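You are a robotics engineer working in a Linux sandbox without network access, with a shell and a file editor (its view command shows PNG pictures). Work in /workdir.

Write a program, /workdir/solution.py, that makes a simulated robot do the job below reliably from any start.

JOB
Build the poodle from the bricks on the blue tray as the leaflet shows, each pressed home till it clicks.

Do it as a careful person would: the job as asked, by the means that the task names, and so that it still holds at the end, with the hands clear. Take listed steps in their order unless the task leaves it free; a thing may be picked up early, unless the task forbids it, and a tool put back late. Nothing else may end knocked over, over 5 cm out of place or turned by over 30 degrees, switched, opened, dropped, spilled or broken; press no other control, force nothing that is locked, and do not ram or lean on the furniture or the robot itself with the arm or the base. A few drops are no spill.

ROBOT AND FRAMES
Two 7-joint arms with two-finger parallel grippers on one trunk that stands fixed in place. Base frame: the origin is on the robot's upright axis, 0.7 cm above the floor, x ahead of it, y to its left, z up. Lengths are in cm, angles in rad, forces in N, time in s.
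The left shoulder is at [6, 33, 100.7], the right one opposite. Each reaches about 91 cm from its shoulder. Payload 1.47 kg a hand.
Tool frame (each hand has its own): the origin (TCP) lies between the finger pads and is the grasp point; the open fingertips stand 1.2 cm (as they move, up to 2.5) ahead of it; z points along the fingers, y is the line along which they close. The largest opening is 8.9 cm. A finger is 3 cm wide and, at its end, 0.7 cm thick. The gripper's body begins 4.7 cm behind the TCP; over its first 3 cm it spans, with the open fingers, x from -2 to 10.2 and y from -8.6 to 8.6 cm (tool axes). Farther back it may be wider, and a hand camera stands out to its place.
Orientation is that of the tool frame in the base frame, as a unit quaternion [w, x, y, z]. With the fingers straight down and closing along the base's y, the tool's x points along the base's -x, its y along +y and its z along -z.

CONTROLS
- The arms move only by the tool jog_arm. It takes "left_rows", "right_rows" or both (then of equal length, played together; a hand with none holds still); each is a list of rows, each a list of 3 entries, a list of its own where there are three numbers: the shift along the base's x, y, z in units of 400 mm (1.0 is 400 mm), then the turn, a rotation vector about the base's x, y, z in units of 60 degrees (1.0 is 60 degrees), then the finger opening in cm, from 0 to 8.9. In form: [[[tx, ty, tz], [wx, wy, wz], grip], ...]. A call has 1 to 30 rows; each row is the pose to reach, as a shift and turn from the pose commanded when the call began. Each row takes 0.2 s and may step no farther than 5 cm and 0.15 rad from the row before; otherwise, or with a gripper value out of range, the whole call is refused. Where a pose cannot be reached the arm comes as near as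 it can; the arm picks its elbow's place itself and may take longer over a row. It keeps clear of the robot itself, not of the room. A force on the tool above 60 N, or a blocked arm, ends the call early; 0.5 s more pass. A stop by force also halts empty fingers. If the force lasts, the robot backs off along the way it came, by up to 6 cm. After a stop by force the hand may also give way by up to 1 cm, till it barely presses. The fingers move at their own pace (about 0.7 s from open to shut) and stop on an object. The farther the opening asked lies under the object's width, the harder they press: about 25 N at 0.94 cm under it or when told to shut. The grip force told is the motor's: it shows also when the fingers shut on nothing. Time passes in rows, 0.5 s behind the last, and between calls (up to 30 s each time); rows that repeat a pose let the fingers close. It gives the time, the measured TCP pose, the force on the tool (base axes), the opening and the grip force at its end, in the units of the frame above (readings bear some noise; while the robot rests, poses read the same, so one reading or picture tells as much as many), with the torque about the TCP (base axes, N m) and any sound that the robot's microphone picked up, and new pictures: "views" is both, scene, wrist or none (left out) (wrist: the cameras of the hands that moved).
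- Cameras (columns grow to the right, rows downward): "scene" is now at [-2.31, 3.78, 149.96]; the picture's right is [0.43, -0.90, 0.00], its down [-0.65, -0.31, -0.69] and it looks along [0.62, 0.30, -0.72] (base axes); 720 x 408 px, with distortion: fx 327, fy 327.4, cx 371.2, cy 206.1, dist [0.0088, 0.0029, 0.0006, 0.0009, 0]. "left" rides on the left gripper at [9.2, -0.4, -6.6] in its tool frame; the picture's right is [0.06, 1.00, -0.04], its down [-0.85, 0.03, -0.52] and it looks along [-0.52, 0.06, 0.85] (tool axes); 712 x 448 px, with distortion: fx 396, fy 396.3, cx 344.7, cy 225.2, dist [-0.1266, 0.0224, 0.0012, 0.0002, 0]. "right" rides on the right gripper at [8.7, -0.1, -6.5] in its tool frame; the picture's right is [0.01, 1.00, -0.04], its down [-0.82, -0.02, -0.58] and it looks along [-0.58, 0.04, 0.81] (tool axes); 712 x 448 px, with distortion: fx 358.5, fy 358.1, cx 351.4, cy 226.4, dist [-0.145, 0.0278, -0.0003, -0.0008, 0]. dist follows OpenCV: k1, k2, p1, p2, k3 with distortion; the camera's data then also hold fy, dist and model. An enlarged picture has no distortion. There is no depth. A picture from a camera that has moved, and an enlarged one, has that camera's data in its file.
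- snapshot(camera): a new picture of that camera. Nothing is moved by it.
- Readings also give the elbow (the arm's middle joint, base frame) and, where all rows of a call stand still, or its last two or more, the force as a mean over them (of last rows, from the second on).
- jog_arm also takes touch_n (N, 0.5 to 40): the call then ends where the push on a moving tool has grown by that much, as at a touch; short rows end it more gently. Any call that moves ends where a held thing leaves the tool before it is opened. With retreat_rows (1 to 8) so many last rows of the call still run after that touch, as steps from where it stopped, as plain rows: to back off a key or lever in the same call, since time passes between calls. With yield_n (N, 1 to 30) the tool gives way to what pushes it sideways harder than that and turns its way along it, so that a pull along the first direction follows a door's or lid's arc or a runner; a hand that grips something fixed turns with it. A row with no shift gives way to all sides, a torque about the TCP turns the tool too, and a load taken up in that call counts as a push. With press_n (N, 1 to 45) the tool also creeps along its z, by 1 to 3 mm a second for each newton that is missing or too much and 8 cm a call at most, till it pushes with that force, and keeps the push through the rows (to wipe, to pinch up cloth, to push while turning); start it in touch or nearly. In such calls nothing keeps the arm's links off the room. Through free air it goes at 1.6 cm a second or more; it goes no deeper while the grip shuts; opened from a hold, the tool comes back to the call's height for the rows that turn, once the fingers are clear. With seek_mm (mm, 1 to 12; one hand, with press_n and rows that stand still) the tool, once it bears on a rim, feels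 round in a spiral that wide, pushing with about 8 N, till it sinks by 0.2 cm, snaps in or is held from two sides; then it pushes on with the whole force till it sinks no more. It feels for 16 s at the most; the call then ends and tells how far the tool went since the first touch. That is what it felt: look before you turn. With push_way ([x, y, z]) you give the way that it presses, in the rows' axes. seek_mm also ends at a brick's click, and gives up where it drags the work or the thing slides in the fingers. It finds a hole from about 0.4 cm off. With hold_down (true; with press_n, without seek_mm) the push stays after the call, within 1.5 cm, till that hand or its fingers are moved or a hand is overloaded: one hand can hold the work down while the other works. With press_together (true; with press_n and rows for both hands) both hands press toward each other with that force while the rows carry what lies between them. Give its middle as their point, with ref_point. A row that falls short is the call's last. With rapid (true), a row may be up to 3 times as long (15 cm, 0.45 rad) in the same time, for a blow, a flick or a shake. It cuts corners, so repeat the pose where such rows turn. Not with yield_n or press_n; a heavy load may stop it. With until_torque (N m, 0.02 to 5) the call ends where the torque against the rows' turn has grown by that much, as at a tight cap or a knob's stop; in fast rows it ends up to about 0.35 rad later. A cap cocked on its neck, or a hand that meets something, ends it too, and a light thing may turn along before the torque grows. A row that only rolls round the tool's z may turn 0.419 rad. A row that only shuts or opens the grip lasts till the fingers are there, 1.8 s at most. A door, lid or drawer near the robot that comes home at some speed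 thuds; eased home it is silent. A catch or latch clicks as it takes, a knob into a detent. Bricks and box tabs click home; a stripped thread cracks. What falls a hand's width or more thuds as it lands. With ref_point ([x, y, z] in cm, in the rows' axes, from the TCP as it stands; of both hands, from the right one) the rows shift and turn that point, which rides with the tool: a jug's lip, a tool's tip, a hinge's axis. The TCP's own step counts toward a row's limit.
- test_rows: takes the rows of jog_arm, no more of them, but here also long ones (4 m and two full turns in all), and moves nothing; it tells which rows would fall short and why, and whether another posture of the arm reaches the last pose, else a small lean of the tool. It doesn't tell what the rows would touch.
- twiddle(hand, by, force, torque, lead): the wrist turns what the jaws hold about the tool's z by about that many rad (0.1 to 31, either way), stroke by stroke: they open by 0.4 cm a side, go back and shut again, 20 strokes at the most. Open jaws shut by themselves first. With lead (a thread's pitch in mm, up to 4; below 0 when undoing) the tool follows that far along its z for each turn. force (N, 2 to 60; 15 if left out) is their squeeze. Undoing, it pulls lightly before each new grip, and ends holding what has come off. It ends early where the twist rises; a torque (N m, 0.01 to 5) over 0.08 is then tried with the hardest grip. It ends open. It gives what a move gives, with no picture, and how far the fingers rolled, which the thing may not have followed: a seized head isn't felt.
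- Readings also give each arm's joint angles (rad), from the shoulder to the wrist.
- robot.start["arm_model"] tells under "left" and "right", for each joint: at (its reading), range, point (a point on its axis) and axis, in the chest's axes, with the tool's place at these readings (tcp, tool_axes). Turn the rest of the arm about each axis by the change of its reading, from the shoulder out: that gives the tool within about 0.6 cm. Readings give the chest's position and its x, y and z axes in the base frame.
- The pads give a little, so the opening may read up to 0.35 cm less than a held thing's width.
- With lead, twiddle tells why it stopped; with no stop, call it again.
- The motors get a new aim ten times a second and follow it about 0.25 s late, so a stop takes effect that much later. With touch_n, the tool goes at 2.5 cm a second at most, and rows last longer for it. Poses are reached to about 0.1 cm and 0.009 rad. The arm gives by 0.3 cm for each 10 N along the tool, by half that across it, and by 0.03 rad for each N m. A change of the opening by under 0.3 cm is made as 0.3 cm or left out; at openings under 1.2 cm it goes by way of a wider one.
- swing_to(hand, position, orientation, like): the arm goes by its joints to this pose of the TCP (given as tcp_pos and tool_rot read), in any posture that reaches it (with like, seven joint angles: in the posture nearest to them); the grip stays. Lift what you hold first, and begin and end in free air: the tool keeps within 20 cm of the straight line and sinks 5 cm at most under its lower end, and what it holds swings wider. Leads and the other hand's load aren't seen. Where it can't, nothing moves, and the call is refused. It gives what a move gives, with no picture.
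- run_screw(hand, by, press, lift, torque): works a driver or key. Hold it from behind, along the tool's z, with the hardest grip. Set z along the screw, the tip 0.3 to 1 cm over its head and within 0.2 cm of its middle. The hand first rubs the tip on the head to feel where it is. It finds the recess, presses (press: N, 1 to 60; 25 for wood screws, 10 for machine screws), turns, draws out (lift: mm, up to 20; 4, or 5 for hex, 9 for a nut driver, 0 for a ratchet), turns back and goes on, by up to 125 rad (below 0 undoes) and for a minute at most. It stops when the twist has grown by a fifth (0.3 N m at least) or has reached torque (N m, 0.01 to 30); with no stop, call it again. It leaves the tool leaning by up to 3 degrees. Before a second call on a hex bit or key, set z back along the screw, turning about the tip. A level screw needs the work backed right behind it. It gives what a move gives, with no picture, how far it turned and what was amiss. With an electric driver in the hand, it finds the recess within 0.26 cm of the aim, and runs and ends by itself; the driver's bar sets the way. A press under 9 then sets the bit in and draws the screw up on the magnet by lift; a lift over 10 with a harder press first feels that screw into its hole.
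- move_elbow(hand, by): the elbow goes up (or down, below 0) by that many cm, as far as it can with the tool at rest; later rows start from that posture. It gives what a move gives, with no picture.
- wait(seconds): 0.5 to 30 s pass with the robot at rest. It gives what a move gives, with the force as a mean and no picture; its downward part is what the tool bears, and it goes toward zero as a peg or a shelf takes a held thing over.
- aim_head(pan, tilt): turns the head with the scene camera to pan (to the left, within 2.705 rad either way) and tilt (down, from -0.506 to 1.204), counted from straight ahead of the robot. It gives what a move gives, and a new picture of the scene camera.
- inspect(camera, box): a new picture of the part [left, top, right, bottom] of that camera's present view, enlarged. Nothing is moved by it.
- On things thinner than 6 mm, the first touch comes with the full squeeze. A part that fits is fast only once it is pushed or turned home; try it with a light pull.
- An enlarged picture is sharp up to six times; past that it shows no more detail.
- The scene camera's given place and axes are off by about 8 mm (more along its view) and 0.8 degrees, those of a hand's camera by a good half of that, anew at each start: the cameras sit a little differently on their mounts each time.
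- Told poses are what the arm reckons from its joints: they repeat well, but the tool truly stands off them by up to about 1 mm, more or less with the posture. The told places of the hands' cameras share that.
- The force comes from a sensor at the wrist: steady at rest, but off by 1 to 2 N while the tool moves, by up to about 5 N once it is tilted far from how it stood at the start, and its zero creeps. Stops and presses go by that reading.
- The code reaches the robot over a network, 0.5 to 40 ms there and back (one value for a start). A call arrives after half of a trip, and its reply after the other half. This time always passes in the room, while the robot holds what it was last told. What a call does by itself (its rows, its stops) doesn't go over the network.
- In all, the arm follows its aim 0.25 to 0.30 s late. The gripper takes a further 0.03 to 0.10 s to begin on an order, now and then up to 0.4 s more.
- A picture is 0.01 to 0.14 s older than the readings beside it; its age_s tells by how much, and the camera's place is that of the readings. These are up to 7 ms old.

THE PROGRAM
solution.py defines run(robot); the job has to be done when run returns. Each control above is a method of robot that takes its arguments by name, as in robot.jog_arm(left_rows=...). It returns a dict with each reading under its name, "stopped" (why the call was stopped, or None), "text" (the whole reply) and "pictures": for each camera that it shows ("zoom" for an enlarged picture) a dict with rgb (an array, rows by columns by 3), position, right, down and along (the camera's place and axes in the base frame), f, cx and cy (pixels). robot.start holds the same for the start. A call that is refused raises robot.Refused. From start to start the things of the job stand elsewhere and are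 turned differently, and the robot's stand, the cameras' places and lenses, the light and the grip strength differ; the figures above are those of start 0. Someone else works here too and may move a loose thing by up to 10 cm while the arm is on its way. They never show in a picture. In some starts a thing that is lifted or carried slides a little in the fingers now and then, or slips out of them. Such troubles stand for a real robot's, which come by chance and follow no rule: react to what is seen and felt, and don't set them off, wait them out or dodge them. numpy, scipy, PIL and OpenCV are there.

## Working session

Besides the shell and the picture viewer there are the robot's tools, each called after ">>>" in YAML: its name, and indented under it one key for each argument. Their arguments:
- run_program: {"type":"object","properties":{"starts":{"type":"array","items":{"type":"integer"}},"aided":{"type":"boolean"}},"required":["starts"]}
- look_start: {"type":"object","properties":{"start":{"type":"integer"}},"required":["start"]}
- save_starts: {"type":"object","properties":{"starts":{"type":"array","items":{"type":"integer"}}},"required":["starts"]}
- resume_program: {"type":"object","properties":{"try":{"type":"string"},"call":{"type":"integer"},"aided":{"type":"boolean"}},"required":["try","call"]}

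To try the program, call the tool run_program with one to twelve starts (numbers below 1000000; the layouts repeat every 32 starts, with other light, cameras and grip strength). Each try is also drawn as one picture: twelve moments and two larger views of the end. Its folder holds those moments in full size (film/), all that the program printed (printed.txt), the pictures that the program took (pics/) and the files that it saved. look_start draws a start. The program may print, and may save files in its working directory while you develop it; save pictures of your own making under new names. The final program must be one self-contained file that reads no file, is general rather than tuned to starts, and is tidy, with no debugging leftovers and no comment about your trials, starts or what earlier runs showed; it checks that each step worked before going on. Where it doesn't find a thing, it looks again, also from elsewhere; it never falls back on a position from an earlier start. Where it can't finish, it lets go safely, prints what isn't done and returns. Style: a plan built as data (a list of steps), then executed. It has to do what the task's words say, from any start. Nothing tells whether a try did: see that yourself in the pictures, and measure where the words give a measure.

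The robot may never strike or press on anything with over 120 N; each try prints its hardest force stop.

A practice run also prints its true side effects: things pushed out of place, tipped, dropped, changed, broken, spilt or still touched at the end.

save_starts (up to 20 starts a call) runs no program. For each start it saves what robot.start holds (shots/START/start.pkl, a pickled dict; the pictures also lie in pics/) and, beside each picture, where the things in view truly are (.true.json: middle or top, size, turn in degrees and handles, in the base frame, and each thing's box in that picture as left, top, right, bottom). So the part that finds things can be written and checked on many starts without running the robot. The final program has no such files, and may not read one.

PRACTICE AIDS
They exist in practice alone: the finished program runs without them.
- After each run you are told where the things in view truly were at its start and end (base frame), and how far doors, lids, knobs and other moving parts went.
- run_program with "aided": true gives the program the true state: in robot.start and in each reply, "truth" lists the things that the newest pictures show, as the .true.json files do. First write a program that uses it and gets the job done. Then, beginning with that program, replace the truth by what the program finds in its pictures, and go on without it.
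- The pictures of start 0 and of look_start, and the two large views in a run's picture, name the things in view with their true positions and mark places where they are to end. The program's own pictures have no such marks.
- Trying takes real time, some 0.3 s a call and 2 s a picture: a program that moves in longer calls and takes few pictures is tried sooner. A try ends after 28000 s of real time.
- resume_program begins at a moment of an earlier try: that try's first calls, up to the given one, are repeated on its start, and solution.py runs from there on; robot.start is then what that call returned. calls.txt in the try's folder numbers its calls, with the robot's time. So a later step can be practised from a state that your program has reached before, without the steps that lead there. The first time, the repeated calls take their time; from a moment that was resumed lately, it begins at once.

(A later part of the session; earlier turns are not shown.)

```bash
cd /workdir; cat dev/p1_vision.py
```

```text
"""Builds the brick poodle of the leaflet on the green base plate, with the left hand and its camera.

Lengths are in cm. A pose is a 4x4 matrix; a piece's frame lies in the middle of its underside,
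with x along its length and z through its studs.
"""
from collections import Counter
from copy import copy
from dataclasses import dataclass, replace
from itertools import product

import cv2
import numpy as np
from scipy.optimize import least_squares
from scipy.spatial.transform import Rotation


class Trouble(Exception):
    """Something did not go as planned."""


# ---------------------------------------------------------------- the pieces

PITCH, BRICK, PLATE = 1.6, 1.92, 0.64
STUD_HEIGHT, STUD_OUTER, STUD_INNER = 0.43, 0.464, 0.29
EDGE_INSET, BEVEL, WALL = 0.017, 0.03, 0.3
TRAY_RIM_WIDTH, TRAY_RIM_HEIGHT = 1.0, 0.8
SQUARE = np.array([[1, 1], [-1, 1], [-1, -1], [1, -1]])
RING = np.array([[np.cos(angle), np.sin(angle)] for angle in np.arange(24) * np.pi / 12])


@dataclass(frozen=True)
class Kind:
    name: str
    colour: str
    columns: int
    rows: int
    height: float
    round: bool = False
    smooth: bool = False

    @property
    def half(self):
        return np.array([self.columns, self.rows]) * PITCH / 2 - EDGE_INSET

    @property
    def top(self):
        return self.height + (0 if self.smooth else STUD_HEIGHT)

    @property
    def symmetry(self):
        return np.pi / 2 if self.columns == self.rows else np.pi

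    @property
    def studs(self):
        grid = np.mgrid[:self.columns, :self.rows].reshape(2, -1).T
        return np.zeros((0, 2)) if self.smooth else (grid - grid.mean(0)) * PITCH

    @property
    def hull(self):
        """Points that span the piece with its studs."""
        rim = self.half * (RING if self.round else SQUARE)
        tops = [at_height(stud + STUD_OUTER * RING[::3], self.top) for stud in self.studs]
        return np.vstack([at_height(rim, 0), at_height(rim, self.height), *tops])


BASE = Kind("green base plate", "green", 10, 4, PLATE)
ROUND = Kind("white round brick", "white", 2, 2, BRICK, round=True)
PINK_2X2 = Kind("pink 2x2 brick", "pink", 2, 2, BRICK)
PINK_2X3 = Kind("pink 2x3 brick", "pink", 3, 2, BRICK)
PINK_2X6 = Kind("pink 2x6 brick", "pink", 6, 2, BRICK)
WHITE_2X3 = Kind("white 2x3 brick", "white", 3, 2, BRICK)
TEAL_2X2 = Kind("teal 2x2 plate", "teal", 2, 2, PLATE)
TILE = Kind("black 1x2 tile", "black", 2, 1, PLATE, smooth=True)

# ---------------------------------------------------------------- geometry


def pose(position=(0, 0, 0), yaw=0.0, turn=None):
    result = np.eye(4)
    result[:3, :3] = Rotation.from_rotvec([0, 0, yaw] if turn is None else turn).as_matrix()
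    result[:3, 3] = position
    return result


inverse = np.linalg.inv


def apply(frame, points):
    return np.asarray(points, float) @ frame[:3, :3].T + frame[:3, 3]


def turn_of(frame):
    return Rotation.from_matrix(frame[:3, :3]).as_rotvec()


def yaw_of(frame):
    return np.arctan2(frame[1, 0], frame[0, 0])


def wrap(angle, period=2 * np.pi):
    return (angle + period / 2) % period - period / 2


def raised(frame, height):
    return pose((0, 0, height)) @ frame


def at_height(xy, z):
    xy = np.asarray(xy, float)
    return np.concatenate([xy, np.full(xy.shape[:-1] + (1,), z)], -1)


@dataclass
class Solid:
    """An upright box or cylinder in its own frame."""
    frame: np.ndarray
    half: np.ndarray
    low: float
    high: float
    round: bool = False

    def corners(self, margin=0.0):
        x, y = self.half + margin
        return apply(self.frame, list(product((-x, x), (-y, y), (self.low, self.high))))

    def distance(self, points):
        local = apply(inverse(self.frame), points)
        up = np.maximum(self.low - local[..., 2], local[..., 2] - self.high)[..., None]
        side = np.abs(local[..., :2]) - self.half
        if self.round:
            side = np.linalg.norm(local[..., :2], axis=-1, keepdims=True) - self.half[0]
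        gaps = np.concatenate([side, up], -1)
        return np.linalg.norm(np.maximum(gaps, 0), axis=-1) + np.minimum(gaps.max(-1), 0)

    def hides(self, points, eye, margin):
        """Which of the points lie behind this solid, grown by the margin, as seen from the eye."""
        start = apply(inverse(self.frame), points)
        way = apply(inverse(self.frame), eye) - start + 1e-9
        a = (np.r_[-self.half, self.low] - margin - start) / way
        b = (np.r_[self.half, self.high] + margin - start) / way
        enter, leave = np.minimum(a, b).max(1), np.maximum(a, b).min(1)
        if self.round:
            speed = (way[:, :2] ** 2).sum(1)
            middle = -(start[:, :2] * way[:, :2]).sum(1) / speed
            spread = middle ** 2 - ((start[:, :2] ** 2).sum(1) - (self.half[0] + margin) ** 2) / speed
            spread = np.sqrt(np.maximum(spread, 0))
            enter, leave = np.maximum(enter, middle - spread), np.minimum(leave, middle + spread)
        return np.maximum(enter, 0) < np.minimum(leave, 1)


@dataclass(eq=False)
class Piece:
    kind: Kind
    frame: np.ndarray

    @property
    def position(self):
        return self.frame[:3, 3]

    @property
    def middle(self):
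        return apply(self.frame, (0, 0, self.kind.top / 2))

    @property
    def hull(self):
        return apply(self.frame, self.kind.hull)

    @property
    def tilt(self):
        return np.arccos(np.clip(self.frame[2, 2], -1, 1))

    def moved(self, frame):
        return Piece(self.kind, frame @ self.frame)

    def bounds(self):
        return Solid(self.frame, self.kind.half, 0, self.kind.top, self.kind.round)

    def solids(self):
        kind = self.kind
        studs = [Solid(self.frame @ pose((x, y, 0)), np.full(2, STUD_OUTER), kind.height, kind.top, True)
                 for x, y in kind.studs]
        return [Solid(self.frame, kind.half, 0, kind.height, kind.round)] + studs

    def edges(self, eye):
        """Rows of: a point on an edge, the edge's direction, and which side is lighter (0: either)."""
        kind, rows = self.kind, []

        def circle(centre, radius, z, count, lighter):
            for angle in np.linspace(0, 2 * np.pi, count, endpoint=False):
                c, s = np.cos(angle), np.sin(angle)
                rows.append([centre[0] + radius * c, centre[1] + radius * s, z, -s, c, 0, lighter])

        def line(a, b):
            length = np.linalg.norm(b - a)
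            for t in np.linspace(0.15, length - 0.15, int(length / 0.2)):
                rows.append([*(a + (b - a) * t / length), *((b - a) / length), 0])

        for stud in kind.studs:
            circle(stud, STUD_INNER, kind.top, 16, 1)
            circle(stud, STUD_OUTER, kind.top, 20, -1)
        for half, z in ((kind.half, BEVEL), (kind.half, kind.height), (kind.half - WALL, 0)):
            if kind.round:
                circle((0, 0), half[0], z, 48, 0)
            for i in range(0 if kind.round else 4):
                line(at_height(half * SQUARE[i - 1], z), at_height(half * SQUARE[i], z))
        uprights = SQUARE
        if kind.round:
            x, y, _ = apply(inverse(self.frame), eye)
            angles = np.arctan2(y, x) + np.array([1, -1]) * np.arccos(min(kind.half[0] / np.hypot(x, y), 1))
            uprights = np.c_[np.cos(angles), np.sin(angles)]
        for corner in kind.half * uprights:
            line(at_height(corner, 0), at_height(corner, kind.height))
        rows = np.array(rows)
        return np.c_[apply(self.frame, rows[:, :3]), rows[:, 3:6] @ self.frame[:3, :3].T, rows[:, 6]]


# ---------------------------------------------------------------- pictures

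OVEREXPOSED = np.log(245 + 10)


def told_camera_pose(picture):
    frame = pose(picture["position"])
    frame[:3, :3] = Rotation.from_matrix(np.c_[picture["right"], picture["down"], picture["along"]]).as_matrix()
    return frame


class View:
    """A picture, its camera and the solids in its way; the correction is the camera's true pose in its told one."""

    def __init__(self, picture, correction, blockers=()):
        self.blockers = list(blockers)
        self.told = told_camera_pose(picture)
        self.frame = self.told @ correction
        self.focal = np.array([picture["f"], picture.get("fy", picture["f"])])
        self.centre = np.array([picture["cx"], picture["cy"]])
        self.distortion = np.array(picture.get("dist", np.zeros(5)), float)
        self.log = np.log(np.asarray(picture["rgb"], np.float32) + 10)
        self.size = np.array(self.log.shape[1::-1])

    @property
    def eye(self):
        return self.frame[:3, 3]

    def project(self, points):
        local = apply(inverse(self.frame), points)
        x, y = np.moveaxis(local[..., :2] / np.maximum(local[..., 2:], 0.1), -1, 0)
        k1, k2, p1, p2, k3 = self.distortion
        r2 = np.minimum(x * x + y * y, 3)
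        radial = 1 + r2 * (k1 + r2 * (k2 + r2 * k3))
        bent = np.stack([x * radial + 2 * p1 * x * y + p2 * (r2 + 2 * x * x),
                         y * radial + p1 * (r2 + 2 * y * y) + 2 * p2 * x * y], -1)
        return bent * self.focal + self.centre

    def shows(self, pixels, border=0):
        return ((pixels >= border) & (pixels <= self.size - 1 - border)).all(-1)

    def scale_at(self, point):
        return self.focal[0] / max(apply(inverse(self.frame), point)[2], 1)

    def sample(self, pixels, blur):
        image = cv2.GaussianBlur(self.log, (0, 0), blur)
        pixels = np.clip(pixels, -5, 5000).astype(np.float32)
        return cv2.remap(image, pixels, None, cv2.INTER_LINEAR, borderMode=cv2.BORDER_REPLICATE)

    def flatten(self, plane, half, step):
        """The picture laid onto the plane's xy: log colours, where they are valid, and each cell's xy."""
        xy = np.stack(np.meshgrid(*(np.arange(-h, h, step) for h in half)), -1)
        pixels = self.project(apply(plane, at_height(xy, 0)))
        blur = max(0.5, 0.4 * step * self.scale_at(plane[:3, 3]))
        return self.sample(pixels, blur), self.shows(pixels), xy


def find_studs(view, plane, half, least=0.3):
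    """Stud tops in the plane, light rings round dark holes: their xy, strength and log colour."""
    step = 0.05
    flat, valid, xy = view.flatten(plane, half, step)
    grey = cv2.GaussianBlur(np.log(np.exp(flat).sum(2)), (0, 0), 0.7)
    slope = np.stack(np.gradient(grey)[::-1], -1) * valid[..., None]
    slope /= np.linalg.norm(slope, axis=-1, keepdims=True) + 0.025
    offsets = np.stack(np.meshgrid(*[np.arange(-13, 14) * step] * 2), -1)
    radius = np.linalg.norm(offsets, axis=-1) + 1e-9

    def band(middle):
        weights = np.exp(-0.5 * ((radius - middle) / 0.035) ** 2)
        return weights / weights.sum()

    kernel = (0.6 * band(STUD_INNER) - 0.4 * band(STUD_OUTER)) / radius
    strength = sum(cv2.filter2D(slope[..., i], -1, kernel * offsets[..., i]) for i in range(2))
    trust, disc = 1.001 - (flat.max(2, keepdims=True) > OVEREXPOSED), 1.0 * (radius < STUD_OUTER)
    colour = cv2.filter2D(flat * trust, -1, disc) / cv2.filter2D(trust, -1, disc)[..., None]
    peaks = (strength > least) & (strength == cv2.dilate(strength, np.ones((21, 21), np.uint8)))
    return xy[peaks], strength[peaks], colour[peaks]


@dataclass
class Fit:
    """A pose, the share of its edges that the pictures bear out, and how many edge points were judged."""
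    frame: np.ndarray
    support: float
    edges: int = 0

    @property
    def score(self):
        """Edges that were found count for the fit, and those that were not count against it."""
        return (self.support - 0.45) * self.edges


def visible_edges(view, pieces, frame):
    eye = apply(inverse(frame), view.eye)
    edges = np.vstack([piece.edges(eye) for piece in pieces])
    edges = edges[view.shows(view.project(apply(frame, edges[:, :3])), 8)]
    for solid in view.blockers:
        edges = edges[~solid.hides(apply(frame, edges[:, :3]), view.eye, 0.08)]
    for solid in (solid for piece in pieces for solid in piece.solids()):
        edges = edges[~solid.hides(edges[:, :3], eye, -0.01)]
    return edges


def match_edges(view, edges, frame, reach):
    """Searches across each edge: its pixel, its normal, how far off the picture's edge is, and how clear."""
    pixels = view.project(apply(frame, edges[:, :3]))
    along = view.project(apply(frame, edges[:, :3] + 0.01 * edges[:, 3:6])) - pixels
    normals = np.c_[-along[:, 1], along[:, 0]] / (np.linalg.norm(along, axis=1, keepdims=True) + 1e-9)
    scale = view.scale_at(apply(frame, edges[:, :3].mean(0)))
    span = max(reach * scale, 2.5)
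    offsets = np.arange(-np.ceil(span) - 1, np.ceil(span) + 1.1, 0.5)
    blur = max(0.8, 0.012 * scale)
    profiles = np.exp(view.sample(pixels[:, None] + offsets[:, None] * normals[:, None], blur))
    slope = (profiles[:, 4:] - profiles[:, :-4]) / profiles.mean((1, 2), keepdims=True)
    offsets, lighter = offsets[2:-2], edges[:, 6:]
    strength = np.where(lighter == 0, np.sqrt((slope ** 2).mean(2)), lighter * slope.mean(2))
    inner = strength[:, 1:-1]
    peaks = inner * (inner >= strength[:, :-2]) * (inner >= strength[:, 2:])
    best = np.argmax(peaks * np.exp(-(offsets[1:-1] / span) ** 2), 1)
    index = np.arange(len(edges))
    before, peak, after = (strength[index, best + i] for i in range(3))
    shift = offsets[best + 1] + 0.25 * np.clip((after - before) / np.maximum(2 * peak - before - after, 1e-6), -1, 1)
    clarity = np.clip((peaks[index, best] - 0.015) / 0.05, 0, 1)
    return pixels, normals, shift, clarity, scale


def fit_pose(views, pieces, guess, freedom, reaches=(0.16, 0.1, 0.06, 0.04, 0.04)):
    """Moves the guessed frame of a group of pieces till their edges lie on those in the pictures.

    The freedom tells how far the guess may be off: three shifts and three turns, in its own axes.
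    """
    change, freedom = np.zeros(6), np.array(freedom, float)

    def changed(by):
        return guess @ pose(by[:3], turn=by[3:])

    def equations(view, reach):
        edges = visible_edges(view, pieces, changed(change))
        if len(edges) < 15:
            return np.zeros((0, 10))
        pixels, normals, shift, clarity, scale = match_edges(view, edges, changed(change), reach)
        nudged = [view.project(apply(changed(change + 1e-4 * axis), edges[:, :3])) for axis in np.eye(6)]
        jacobian = (((np.array(nudged) - pixels) * normals).sum(2) / 1e-4).T
        return np.c_[jacobian, shift, clarity, np.full(len(edges), scale), view.sample(pixels[None], 2)[0].min(1)]

    for reach in reaches:
        rows = np.vstack([equations(view, reach) for view in views])
        if not len(rows):
            return Fit(guess, 0)
        jacobian, (shift, clarity, scale, light), step = rows[:, :6], rows[:, 6:].T, np.zeros(6)
        for _ in range(4):
            misfit = (shift - jacobian @ step) / np.maximum(0.35 * reach * scale, 0.6)
            weights = clarity / (1 + misfit ** 2) ** 2 / np.maximum(0.02 * scale, 0.8) ** 2
            step = np.linalg.solve(jacobian.T * weights @ jacobian + np.diag(freedom ** -2),
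                                   jacobian.T * weights @ shift - change / freedom ** 2)
        change += step
    agrees = (np.abs(shift - jacobian @ step) < np.maximum(0.02 * scale, 1.0)) & (clarity > 0.1)
    judged = max((agrees | (light < OVEREXPOSED)).sum(), len(rows) // 3)
    return Fit(changed(change), agrees.sum() / judged, judged)


def stud_patterns(kind, xy, strength):
    """All ways to lay the piece's studs on those found, best first: (mean strength, pose, studs used)."""
    gaps = xy[None] - xy[:, None]
    first, second = np.nonzero(np.abs(np.linalg.norm(gaps, axis=2) - PITCH) < 0.2)
    found, model = xy @ [1, 1j], kind.studs @ [1, 1j]
    patterns = {}
    for a, b in zip(found[first], found[second]):
        for anchor in model:
            distances = np.abs((a + (model - anchor) * (b - a) / abs(b - a))[:, None] - found)
            hit = distances.min(1) < 0.35
            used = distances.argmin(1)[hit]
            key = (*np.flatnonzero(hit), *used)
            if len(used) > 1 and key not in patterns:
                angle = np.angle(np.vdot(model[hit] - model[hit].mean(), found[used] - found[used].mean()))
                centre = found[used].mean() - np.exp(1j * angle) * model[hit].mean()
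                patterns[key] = strength[used].sum() / len(model), pose((centre.real, centre.imag, 0), angle), used
    return sorted(patterns.values(), key=lambda pattern: -pattern[0])


def snap_to_studs(view, piece, reach=0.8):
    """The piece's frame, slid in its own plane onto the nearest studs in the picture."""
    kind = piece.kind
    xy, strength, _ = find_studs(view, piece.frame @ pose((0, 0, kind.top)), kind.half + reach + 0.5, 0.4)
    found, model = xy @ [1, 1j], kind.studs @ [1, 1j]
    best_score, best = 0, np.eye(4)
    for angle in np.linspace(-0.4, 0.4, 5) / kind.half[0]:
        gaps = found[:, None] - model * np.exp(1j * angle)
        for shift in gaps[np.abs(gaps) < reach]:
            used, hit = np.nonzero(np.abs(gaps - shift) < 0.3)
            if len(used) > 1 and strength[used].sum() > best_score:
                turn = np.angle(np.vdot(model[hit] - model[hit].mean(), found[used] - found[used].mean()))
                centre = found[used].mean() - np.exp(1j * turn) * model[hit].mean()
                best_score, best = strength[used].sum(), pose((centre.real, centre.imag, 0), turn)
    return piece.frame @ best
```

```bash
cd /workdir; cat dev/p2_find.py dev/p3_hand.py
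```

```text
# ---------------------------------------------------------------- finding things

# log(red / green) and log(blue / green), less those of the tray in the same picture
TINTS = {"blue": (0, 0), "white": (0.21, -0.25), "pink": (0.6, -0.04), "teal": (-0.45, -0.23),
         "green": (-0.33, -0.64)}
ON_TRAY = (0.5, 0.5, 0.08, 0.005, 0.005, 0.2)
ANYHOW = (1, 1, 1, 0.1, 0.1, 0.2)


def tint_of(log_colours):
    return log_colours[..., [0, 2]] - log_colours[..., 1:2]


def colour_names(log_colours, tray_colour):
    gaps = tint_of(log_colours - tray_colour)[..., None, :] - np.array(list(TINTS.values()))
    return np.array(list(TINTS))[np.linalg.norm(gaps, axis=-1).argmin(-1)]


def rectangles(mask, xy, speck=3):
    """For each patch of the mask, largest first: the pose (x along its length) and half sizes of its outline."""
    mask = cv2.morphologyEx(mask.astype(np.uint8), cv2.MORPH_OPEN, np.ones((speck, speck), np.uint8))
    count, labels, stats, _ = cv2.connectedComponentsWithStats(cv2.dilate(mask, np.ones((3, 3), np.uint8)))
    found = []
    for label in sorted(range(1, count), key=lambda i: -stats[i, cv2.CC_STAT_AREA])[:12]:
        centre, size, degrees = cv2.minAreaRect(xy[(labels == label) & (mask > 0)].astype(np.float32))
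        found.append((pose((*centre, 0), np.radians(degrees + 90 * (size[1] > size[0]))), np.sort(size)[::-1] / 2))
    return found


def facing(frame, yaw):
    """The frame, turned half round if that brings it nearer to the yaw."""
    return frame @ pose(yaw=np.pi * (abs(wrap(yaw_of(frame) - yaw)) > np.pi / 2))


def find_tray_and_plate(view, height):
    """The outlines (frame, half sizes) of the blue tray and the green plate, were they at that height."""
    plane = pose(at_height(view.eye[:2] + 30 * view.frame[:2, 2], height))
    flat, valid, xy = view.flatten(plane, (36, 50), 0.2)
    flat = cv2.GaussianBlur(flat, (0, 0), 1)
    blueness = flat[..., 2] - flat[..., 0]
    blue = valid & (blueness > np.percentile(blueness[valid], [25, 90]).mean())
    for tray, tray_half in rectangles(blue, xy, 7)[:1]:
        inside = valid & (Solid(tray, tray_half, -1, 1).distance(at_height(xy, 0)) < 0)
        green = inside & (colour_names(flat, np.median(flat[inside & blue], 0)) == "green")
        for plate, half in rectangles(green, xy):
            if 4 < half[0] < 14 and 1.8 < half[0] / half[1] < 3.3:
                return [(facing(plane @ frame, -np.pi / 2), size) for frame, size in ((tray, tray_half), (plate, half))]
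    raise Trouble("the blue tray with the green base plate is not in sight")


def rescaled(frame, eye, factor):
    """The frame moved along its line of sight to that many times its distance."""
    return pose((frame[:3, 3] - eye) * (factor - 1)) @ frame


def measure_bare_plate(view, guess):
    """The base plate's pose from a rough guess; the spacing of its studs tells its distance."""
    tops = raised(guess, BASE.top)
    xy, _, _ = find_studs(view, tops, BASE.half + 1, 0.4)
    gaps = np.linalg.norm(xy[None] - xy[:, None], axis=2)
    gaps = gaps[np.abs(gaps - PITCH) < 0.3]
    if len(gaps) > 20:
        guess = raised(rescaled(tops, view.eye, PITCH / gaps.mean()), -BASE.top)
    return fit_model(view, [Piece(BASE, np.eye(4))], guess, ANYHOW)


def fit_model(view, pieces, guess, freedom):
    """The pose of the base plate with what is built on it; it fits nearly as well a stud to either side."""
    studded = [piece for piece in pieces if not piece.kind.smooth]
    guesses = [guess] + [snap_to_studs(view, piece.moved(guess)) @ inverse(piece.frame)
                         for piece in {studded[0], studded[-1]}]
    fit = best_of(fit_pose([view], pieces, frame, freedom) for frame in guesses)
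    for _ in range(6):
        rival = best_of(fit_pose([view], pieces, fit.frame @ pose((x * PITCH, y * PITCH, 0)), freedom, (0.04,))
                        for x, y in ((1, 0), (-1, 0), (0, 1), (0, -1)))
        if rival.score < fit.score + 0.01 * fit.edges:
            break
        fit = fit_pose([view], pieces, rival.frame, freedom)
    return fit


def best_of(fits):
    return max(fits, key=lambda fit: fit.score)


def measure(view, piece, freedom):
    """The pose of a single piece that lies about where it is expected."""
    alone = [Piece(piece.kind, np.eye(4))]
    if piece.kind.smooth:
        return fit_pose([view], alone, piece.frame, freedom, (0.3, 0.2, 0.1, 0.06, 0.04, 0.04))
    return fit_pose([view], alone, snap_to_studs(view, piece), freedom)


def corners(piece, margin):
    return piece.bounds().corners(margin)


def offset_between(piece, frame):
    """How far a corner of the piece would move at most, were it put at that frame."""
    return np.linalg.norm(corners(piece, 0) - corners(Piece(piece.kind, frame), 0), axis=1).max()


def in_plain_sight(view, points):
    hidden = any(solid.hides(points, view.eye, 0.1).any() for solid in view.blockers)
    return view.shows(view.project(points)).all() and not hidden


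def shows_smooth_face(view, frame):
    """Whether the tile at that frame has its even top upward, rather than its hollow."""
    return view.flatten(raised(frame, TILE.top), TILE.half - 0.2, 0.1)[0].mean(2).std() < 0.14


def find_loose_pieces(view, tray, area, half):
    """The pieces that stand on the tray within the area, a frame on its floor with these half sizes."""
    flat, valid, xy = view.flatten(raised(area, PLATE / 2), half, 0.08)
    floor = apply(area, at_height(xy, 0))
    valid &= tray.distance(floor) < 0
    tray_colour = np.median(flat[valid], 0)
    found = []

    def keep(kind, fit):
        outline = apply(fit.frame, at_height((kind.half + 0.7) * SQUARE, kind.top))
        searched = (np.abs(apply(inverse(area), outline)[:, :2]) < half - 0.5).all()
        if fit.support > 0.55 and searched and in_plain_sight(view, outline):
            found.append(Piece(kind, fit.frame))

    for kinds in ((PINK_2X6, PINK_2X3, PINK_2X2, WHITE_2X3, ROUND), (TEAL_2X2,)):
        studs, strength, colours = find_studs(view, raised(area, kinds[0].top), half, 0.33)
        names = colour_names(colours, tray_colour)
        for kind in kinds:
            pool = np.flatnonzero(names == kind.colour)
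            for score, frame, used in stud_patterns(kind, studs[pool], strength[pool]):
                complete = len(used) >= 0.9 * len(kind.studs) and (names[pool[used]] == kind.colour).all()
                if complete and score > 0.4:
                    keep(kind, fit_pose([view], [Piece(kind, np.eye(4))], area @ frame, ON_TRAY))
                    names[pool[used]] = "taken"
    flat = cv2.GaussianBlur(flat, (0, 0), 1)
    dark = valid & (colour_names(flat, tray_colour) == "white") & ((flat - tray_colour)[..., 2] < -0.4)
    for frame, size in rectangles(dark, xy, 5):
        if np.abs(size - TILE.half - 0.1).max() < 0.45:
            fit = measure(view, Piece(TILE, area @ frame), ON_TRAY)
            if shows_smooth_face(view, fit.frame):
                keep(TILE, fit)
    return found


# ---------------------------------------------------------------- finding a piece that has fallen


class Outline:
    """What a view says about a stray piece's outline: +1 where its colour shows, -1 where not, 0 where unknown."""
    SHRINK = 2

    def __init__(self, view, kind, tray, known):
        self.view = copy(view)
        self.view.blockers = view.blockers + [piece.bounds() for piece in known if piece.kind != BASE]
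        image = cv2.GaussianBlur(view.log, (0, 0), 1)[::self.SHRINK, ::self.SHRINK]
        self.votes = np.zeros(image.shape[:2], np.float32)
        usable = self.cover(tray.corners()) & ~self.cover(*(solid.corners(0.5) for solid in view.blockers))
        tray_colour = np.median(image[usable] if usable.any() else image[0], 0)
        names = colour_names(image, tray_colour)
        match = (names == kind.colour) | ((names == "white") & (image.max(2) > OVEREXPOSED))
        if kind.colour == "black":
            grey = np.linalg.norm(tint_of(image - tray_colour) - TINTS["white"], axis=2) < 0.13
            match = (image - tray_colour)[..., 2] < np.select([grey, names == "blue"], [-0.5, -0.8], -9)
        alike = self.cover(*(corners(piece, 0.2) for piece in known if piece.kind.colour == kind.colour))
        hiding = self.cover(*(corners(piece, 0.1) for piece in known if piece.kind != BASE))
        self.votes[usable & match & ~alike] = 1
        self.votes[usable & ~match & ~hiding] = -1

    def cover(self, *bodies):
        """The pixels behind convex bodies, each given by its corners."""
        mask = np.zeros(self.votes.shape, np.uint8)
        for points in bodies:
            pixels = np.clip(self.view.project(points) / self.SHRINK, -2000, 2000)
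            cv2.fillConvexPoly(mask, cv2.convexHull(np.int32(16 * pixels)), 1, shift=4)
        return mask > 0

    def votes_near(self, points, radius):
        blur = radius * self.view.scale_at(points.mean((0, 1))) / self.SHRINK
        pixels = np.float32(self.view.project(points) / self.SHRINK)
        return cv2.remap(cv2.GaussianBlur(self.votes, (0, 0), min(blur, 12)), pixels, None, cv2.INTER_LINEAR)


def likeliest_place(outlines, kind, tray, ruled_out):
    """The lowest point over the tray, outside these solids, on which the views agree best; and their votes for it."""
    xy = np.stack(np.meshgrid(*(np.arange(-h, h, 0.4) for h in tray.half)), -1)
    points = np.vstack([apply(tray.frame, at_height(xy, z)) for z in np.arange(0.4, 15, 0.6)])
    votes = sum(outline.votes_near(points, kind.top / 3) for outline in outlines)
    for solid in ruled_out:
        votes[solid.distance(points) < 0] = -np.inf
    best = np.argmax(votes - 0.02 * points[..., 2])
    return points.reshape(-1, 3)[best], votes.flat[best]


def fit_fallen_piece(outlines, kind, place):
    """The pose of a piece that lies near the place on any of its faces: first by outline, then by edges."""
    middle, hull = pose((0, 0, -kind.top / 2)), kind.hull
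    views, alone = [outline.view for outline in outlines], [Piece(kind, np.eye(4))]

    def votes(frame):
        return sum(outline.votes[outline.cover(apply(frame @ middle, hull))].sum() for outline in outlines)

    def climb(frame, steps, axes):
        best = votes(frame)
        for step, axis, way in product(steps, np.eye(6)[:axes], (-1, 1)):
            moved = frame @ pose(way * step * axis[:3], turn=0.5 * way * step * axis[3:])
            best, frame = max((best, frame), (votes(moved), moved), key=lambda option: option[0])
        return frame

    frames = []
    for face in ((0, 0, 0), (np.pi, 0, 0), (np.pi / 2, 0, 0), (0, np.pi / 2, 0)):
        yaws = np.arange(0, 2 * np.pi if np.pi / 2 in face else kind.symmetry, np.pi / 8)
        rough = sorted((climb(pose(place, yaw) @ pose(turn=face), (0.8, 0.8, 0.4, 0.2), 3) for yaw in yaws), key=votes)
        frames += rough[-2:] + [climb(frame, (0.4, 0.3, 0.3, 0.2, 0.2, 0.1, 0.1, 0.05), 6) for frame in rough[-4:]]
    most = max(map(votes, frames))
    fits = [fit_pose(views, alone, frame @ middle, ANYHOW, (0.3, 0.2, 0.16, 0.1, 0.06, 0.04))
            for frame in frames if votes(frame) >= min(0.8 * most, most)]
    shares = np.array([votes(fit.frame @ inverse(middle)) for fit in fits]) / max(most, 1)
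    return best_of(fit for fit, share in zip(fits, shares) if share > shares.max() - 0.12)


# ---------------------------------------------------------------- the hand

FINGERS_DOWN = pose(turn=(0, np.pi, 0))
SHOULDER = np.array([6.0, 33.0, 100.7])
WRIST_MIDDLE = -2.6
ELBOW_INWARD = [-1.15, -0.8, 0.6, 1.85, 0.45, 2.0, 2.5]
ARM_REACH, WRIST_BACK, WRIST_ASIDE = 63.6, 24.7, 7.6
MOST_ELBOW_BEND, LEAST_WRIST_BEND = 2.75, 0.55
ARM_BEND = 0.01
WIDE_OPEN = 8.9


def fingertip(opening):
    """How far the fingertips stand ahead of the TCP; they swing on a link as they close."""
    return np.sqrt(5.5 ** 2 - (opening / 2 - 0.9) ** 2) - 3.0


def finger_solids(tool, opening):
    tip, solids = fingertip(opening), []
    for side in (-1, 1):
        for thickness, end in ((0.7, tip), (1.15, tip - 1.6)):
            middle = tool @ pose((0, side * (opening + thickness) / 2, 0))
            solids.append(Solid(middle, np.array([1.55, thickness / 2]), -4.7, end))
    return solids


def finger_points(opening):
    """Points on the fingers, in the tool frame."""
    tip = fingertip(opening)
    return np.array([[x, side * (opening / 2 + out), tip - up] for x in np.linspace(-1.5, 1.5, 7) for side in (-1, 1)
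                     for out, up in ((0, 0), (0.7, 0), (0.7, 0.9), (0, 1.6), (1.1, 1.6), (1.3, 3))])


def body_points(opening):
    """Points on the gripper's links, camera, housing and wrist, in the tool frame."""
    links = [[x, side * (4.3 + opening / 2), z] for x in (-2, 2) for side in (-1, 1) for z in (-4.5, -8)]
    camera = [[x, y, z] for x in (5, 8.5, 12) for y in np.linspace(-4.5, 4.5, 5) for z in (-4.5, -11)]
    wrist = [[x, y, z] for x, y in 5.5 * RING[::2] for z in (-11, -28)]
    return np.array(links + camera + wrist)


def tool_pose(position, heading, lean=(0, 0, 0)):
    """Fingers down; at heading 0 the camera is on the robot's side of them."""
    return pose(position, turn=lean) @ pose(yaw=heading) @ FINGERS_DOWN


def drawn_back(tool, distance):
    return tool @ pose((0, 0, -distance))


def lean_of(tool):
    axis = np.cross([0, 0, -1], tool[:3, 2])
    return axis / np.sinc(np.arccos(np.clip(-tool[2, 2], -1, 1)) / np.pi)


def bearing(position):
    return np.arctan2(position[1] - SHOULDER[1], position[0] - SHOULDER[0])


def twist_of(tool):
    """How far the last wrist joint stands from its middle."""
    return wrap(yaw_of(pose(turn=-lean_of(tool)) @ tool @ FINGERS_DOWN) - bearing(tool[:3, 3]) - WRIST_MIDDLE)


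def heading_of(tool):
    """The tool's heading, unwrapped to the turn that the wrist can make."""
    return bearing(tool[:3, 3]) + WRIST_MIDDLE + twist_of(tool)


def overreach(tool):
    """By how much the wrist would lie beyond the arm's easy reach."""
    out = apply(tool, (0, 0, -WRIST_BACK)) - SHOULDER
    along = out @ tool[:3, 2]
    return np.hypot(np.sqrt(out @ out - along ** 2) - WRIST_ASIDE, along) - ARM_REACH


def within_reach(tool, pivot=None):
    """The pose, leaning toward the shoulder about the pivot as far as it must to be reached."""
    pivot = tool[:3, 3] if pivot is None else pivot
    axis = np.cross(pivot - SHOULDER, (0, 0, 1))
    nod = pose(pivot, turn=0.02 * axis / np.linalg.norm(axis)) @ pose(-pivot)
    for _ in range(30):
        if overreach(tool) < -1:
            break
        tool = nod @ tool
    return tool


def lookout(position, heading=0.0):
    """A pose there whose camera looks along the heading, as nearly as the wrist allows."""
    return within_reach(tool_pose(position, min(wrap(heading), bearing(position) + 0.2)))


class Chain:
    """The left arm's joints, from the robot's own model of them."""

    def __init__(self, start):
        model = start["arm_model"]["left"]
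        self.chest = pose(start["chest position"])
        self.chest[:3, :3] = np.transpose(start["chest axes"])
        self.rest, self.limits = np.array(model["at"]), np.array(model["range"])
        self.limits[3, 1], self.limits[5, 0] = MOST_ELBOW_BEND, LEAST_WRIST_BEND
        self.points, self.axes = np.array(model["point"]), np.array(model["axis"])
        self.tool = pose(model["tcp"])
        self.tool[:3, :3] = np.transpose(model["tool_axes"])

    def forward(self, angles):
        """The tool's pose, the elbow's position, and how the tool moves (m, rad) with each joint."""
        turns = Rotation.from_rotvec(self.axes * (angles - self.rest)[:, None]).as_matrix()
        frame, link, points, axes = self.chest, np.eye(4), [], []
        for turn, point, axis in zip(turns, self.points, self.axes):
            points.append(apply(frame, point))
            axes.append(frame[:3, :3] @ axis)
            link[:3, :3], link[:3, 3] = turn, point - turn @ point
            frame = frame @ link
        tool = frame @ self.tool
        return tool, points[3], np.c_[np.cross(axes, tool[:3, 3] - points) / 100, axes].T

    def follow(self, angles, goal):
        """The joints after a jog to a nearby pose, which changes them as little as it can."""
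        for _ in range(2):
            tool, _, jacobian = self.forward(angles)
            gap = np.r_[(goal - tool)[:3, 3] / 100, turn_of(goal @ inverse(tool))]
            angles = angles + jacobian.T @ np.linalg.solve(jacobian @ jacobian.T + 1e-4 * np.eye(6), gap)
        return angles

    def swivels(self, angles):
        """Postures with the same tool pose and the elbow higher or lower on its side."""
        tool, postures = self.forward(angles)[0], [angles]
        for up in (-1, 1):
            posture = angles
            for _ in range(8):
                idle = 0.15 * np.linalg.svd(self.forward(posture)[2])[2][-1]
                posture = max((self.follow(posture + way * idle, tool) for way in (-1, 1)),
                              key=lambda option: up * self.forward(option)[1][2])
                postures.append(posture)
        return postures

    def leeway(self, angles, poses):
        """The least margin along a jog: the elbow is to stay high and inward, and each joint within its limits."""
        margins = []
        for goal in poses:
            angles = self.follow(angles, goal)
            elbow = self.forward(angles)[1] - SHOULDER
            inward = np.cross(goal[:3, 3] - SHOULDER, (0, 0, 1))
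            margins += [elbow @ inward / np.linalg.norm(inward) - 7, elbow[1] + 25, elbow[2] - 10,
                        30 * (np.min([angles - self.limits[:, 0], self.limits[:, 1] - angles]) - 0.05)]
        return min(margins)


class Hand:
    """The left arm with its gripper and camera."""

    def __init__(self, robot):
        self.robot, self.reading = robot, robot.start
        self.chain = Chain(robot.start)
        self.commanded, self.samples = self.frame, 1
        self.sounds = Counter()
        self.grip = WIDE_OPEN
        self.correction = np.eye(4)
        self.lens = self.look()
        self.mount = inverse(self.frame) @ self.lens.told

    def call(self, control, **arguments):
        try:
            return getattr(self.robot, control)(**arguments)
        except self.robot.Refused as refusal:
            raise Trouble(f"{control} was refused: {refusal}") from refusal

    @property
    def frame(self):
        w, x, y, z = self.reading["left_tool_rot"]
        return pose(self.position, turn=Rotation.from_quat([x, y, z, w]).as_rotvec())

    @property
    def position(self):
        return np.array(self.reading["left_tcp_pos"], float)

    @property
    def opening(self):
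        return self.reading["left_gripper_width"]

    @property
    def angles(self):
        return np.array(self.reading["left_joint angles"])

    def note(self, reading, goal=None):
        """Keeps a reading. Each lies a little off the commanded pose, so that is averaged over free moves."""
        self.reading = reading
        self.sounds.update(sound for sound in ("click", "pop") if sound in str(reading.get("heard")))
        if goal is None or reading["stopped"] or np.linalg.norm(self.position - goal[:3, 3]) > 0.2:
            self.commanded, self.samples = self.frame, 1
        else:
            self.samples = min(self.samples + 1, 8)
            miss = inverse(goal) @ self.frame
            self.commanded = goal @ pose(miss[:3, 3] / self.samples, turn=turn_of(miss) / self.samples)

    def path(self, goals, stride=4.0):
        """Poses, a row apart, from where the tool is through the goals."""
        knots = [np.r_[tool[:3, 3], heading_of(tool), lean_of(tool)] for tool in [self.commanded, *goals]]
        poses = []
        for a, b in zip(knots, knots[1:]):
            count = int(max(np.linalg.norm((b - a)[:3]) / stride, np.linalg.norm((b - a)[3:]) / 0.13)) + 1
            poses += [tool_pose(knot[:3], knot[3], knot[4:]) for knot in np.linspace(a, b, count + 1)[1:]]
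        return poses

    def move(self, *goals, grip=None, stride=4.0, rest=0, **options):
        """Goes through the goals, or stays without any; tells why it was stopped, if it was."""
        self.grip = self.grip if grip is None else min(grip, WIDE_OPEN)
        poses = self.path(goals, stride) or [self.commanded]
        poses += poses[-1:] * rest
        for part in np.array_split(np.array(poses), len(poses) // 24 + 1):
            rows = [[((goal - self.commanded)[:3, 3] / 40).tolist(),
                     (turn_of(goal @ inverse(self.commanded)) * 3 / np.pi).tolist(), float(self.grip)] for goal in part]
            self.note(self.call("jog_arm", left_rows=rows, **options),
                      part[-1] if goals and "press_n" not in options else None)
            if self.reading["stopped"]:
                break
        return self.reading["stopped"]

    def glide(self, *goals, **options):
        """A move that is to meet nothing."""
        stopped = self.move(*goals, **options)
        if stopped:
            raise Trouble(stopped)

    def push_down(self, force, rest=3):
        """Presses with that force; the arm bends outward under the load, which the rows make up for."""
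        bend = ARM_BEND * (force - self.reading["left_wrist_force"][2])
        goal = pose(-bend * pose(yaw=bearing(self.position))[:3, 0]) @ self.commanded
        self.move(goal, stride=abs(bend) / 2.5 + 0.001, rest=rest, press_n=force, yield_n=1.5, push_way=[0, 0, -1])

    def ease_off(self):
        self.push_down(2, rest=2)

    def tuck_in_elbow(self):
        tool = lookout(self.position)
        x, y, z, w = Rotation.from_matrix(tool[:3, :3]).as_quat().tolist()
        self.note(self.call("swing_to", hand="left", position=tool[:3, 3].tolist(), orientation=[w, x, y, z],
                            like=ELBOW_INWARD))

    def mind_elbow(self, poses):
        """Raises or lowers the elbow if it would stray on the way through these poses."""
        chain, angles = self.chain, self.angles
        if chain.leeway(angles, poses) < 0:
            best = max(chain.swivels(angles), key=lambda posture: chain.leeway(posture, poses))
            rise = chain.forward(best)[1][2] - chain.forward(angles)[1][2]
            say('elbow', chain.leeway(angles, poses), chain.leeway(best, poses), chain.forward(best)[1])  #DBG
            if abs(rise) > 0.5:
                self.note(self.call("move_elbow", hand="left", by=float(rise)))

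    def look(self, points=None, blockers=()):
        """A picture from the hand's camera, enlarged to the given points if there are any."""
        if points is None:
            return View(self.call("snapshot", camera="left")["pictures"]["left"], self.correction)
        self.lens.frame = self.frame @ self.mount @ self.correction
        pixels = self.lens.project(points)
        low = np.clip(pixels.min(0), 0, self.lens.size - 60)
        high = np.clip(pixels.max(0), low + 60, self.lens.size)
        reply = self.call("inspect", camera="left", box=[*low.tolist(), *high.tolist()])
        view = View(reply["pictures"]["zoom"], self.correction, blockers)
        view.blockers += finger_solids(self.frame_in(view), self.opening)
        return view

    def frame_in(self, view):
        """The tool's pose at the moment of a picture."""
        return view.told @ inverse(self.mount)


def park_right_hand(robot):
    """Moves the right hand aside if it stands where the left one is to work."""
    shift = np.array([0, min(-36 - robot.start["right_tcp_pos"][1], 0), 0])
    if shift.any():
        rise = np.array([0, 0, max(121 - robot.start["right_tcp_pos"][2], 0)])
        shifts = np.r_[np.linspace(0, rise, 6), np.linspace(rise, rise + shift, 16)]
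        robot.jog_arm(right_rows=[[(row / 40).tolist(), [0, 0, 0], WIDE_OPEN] for row in shifts])
```

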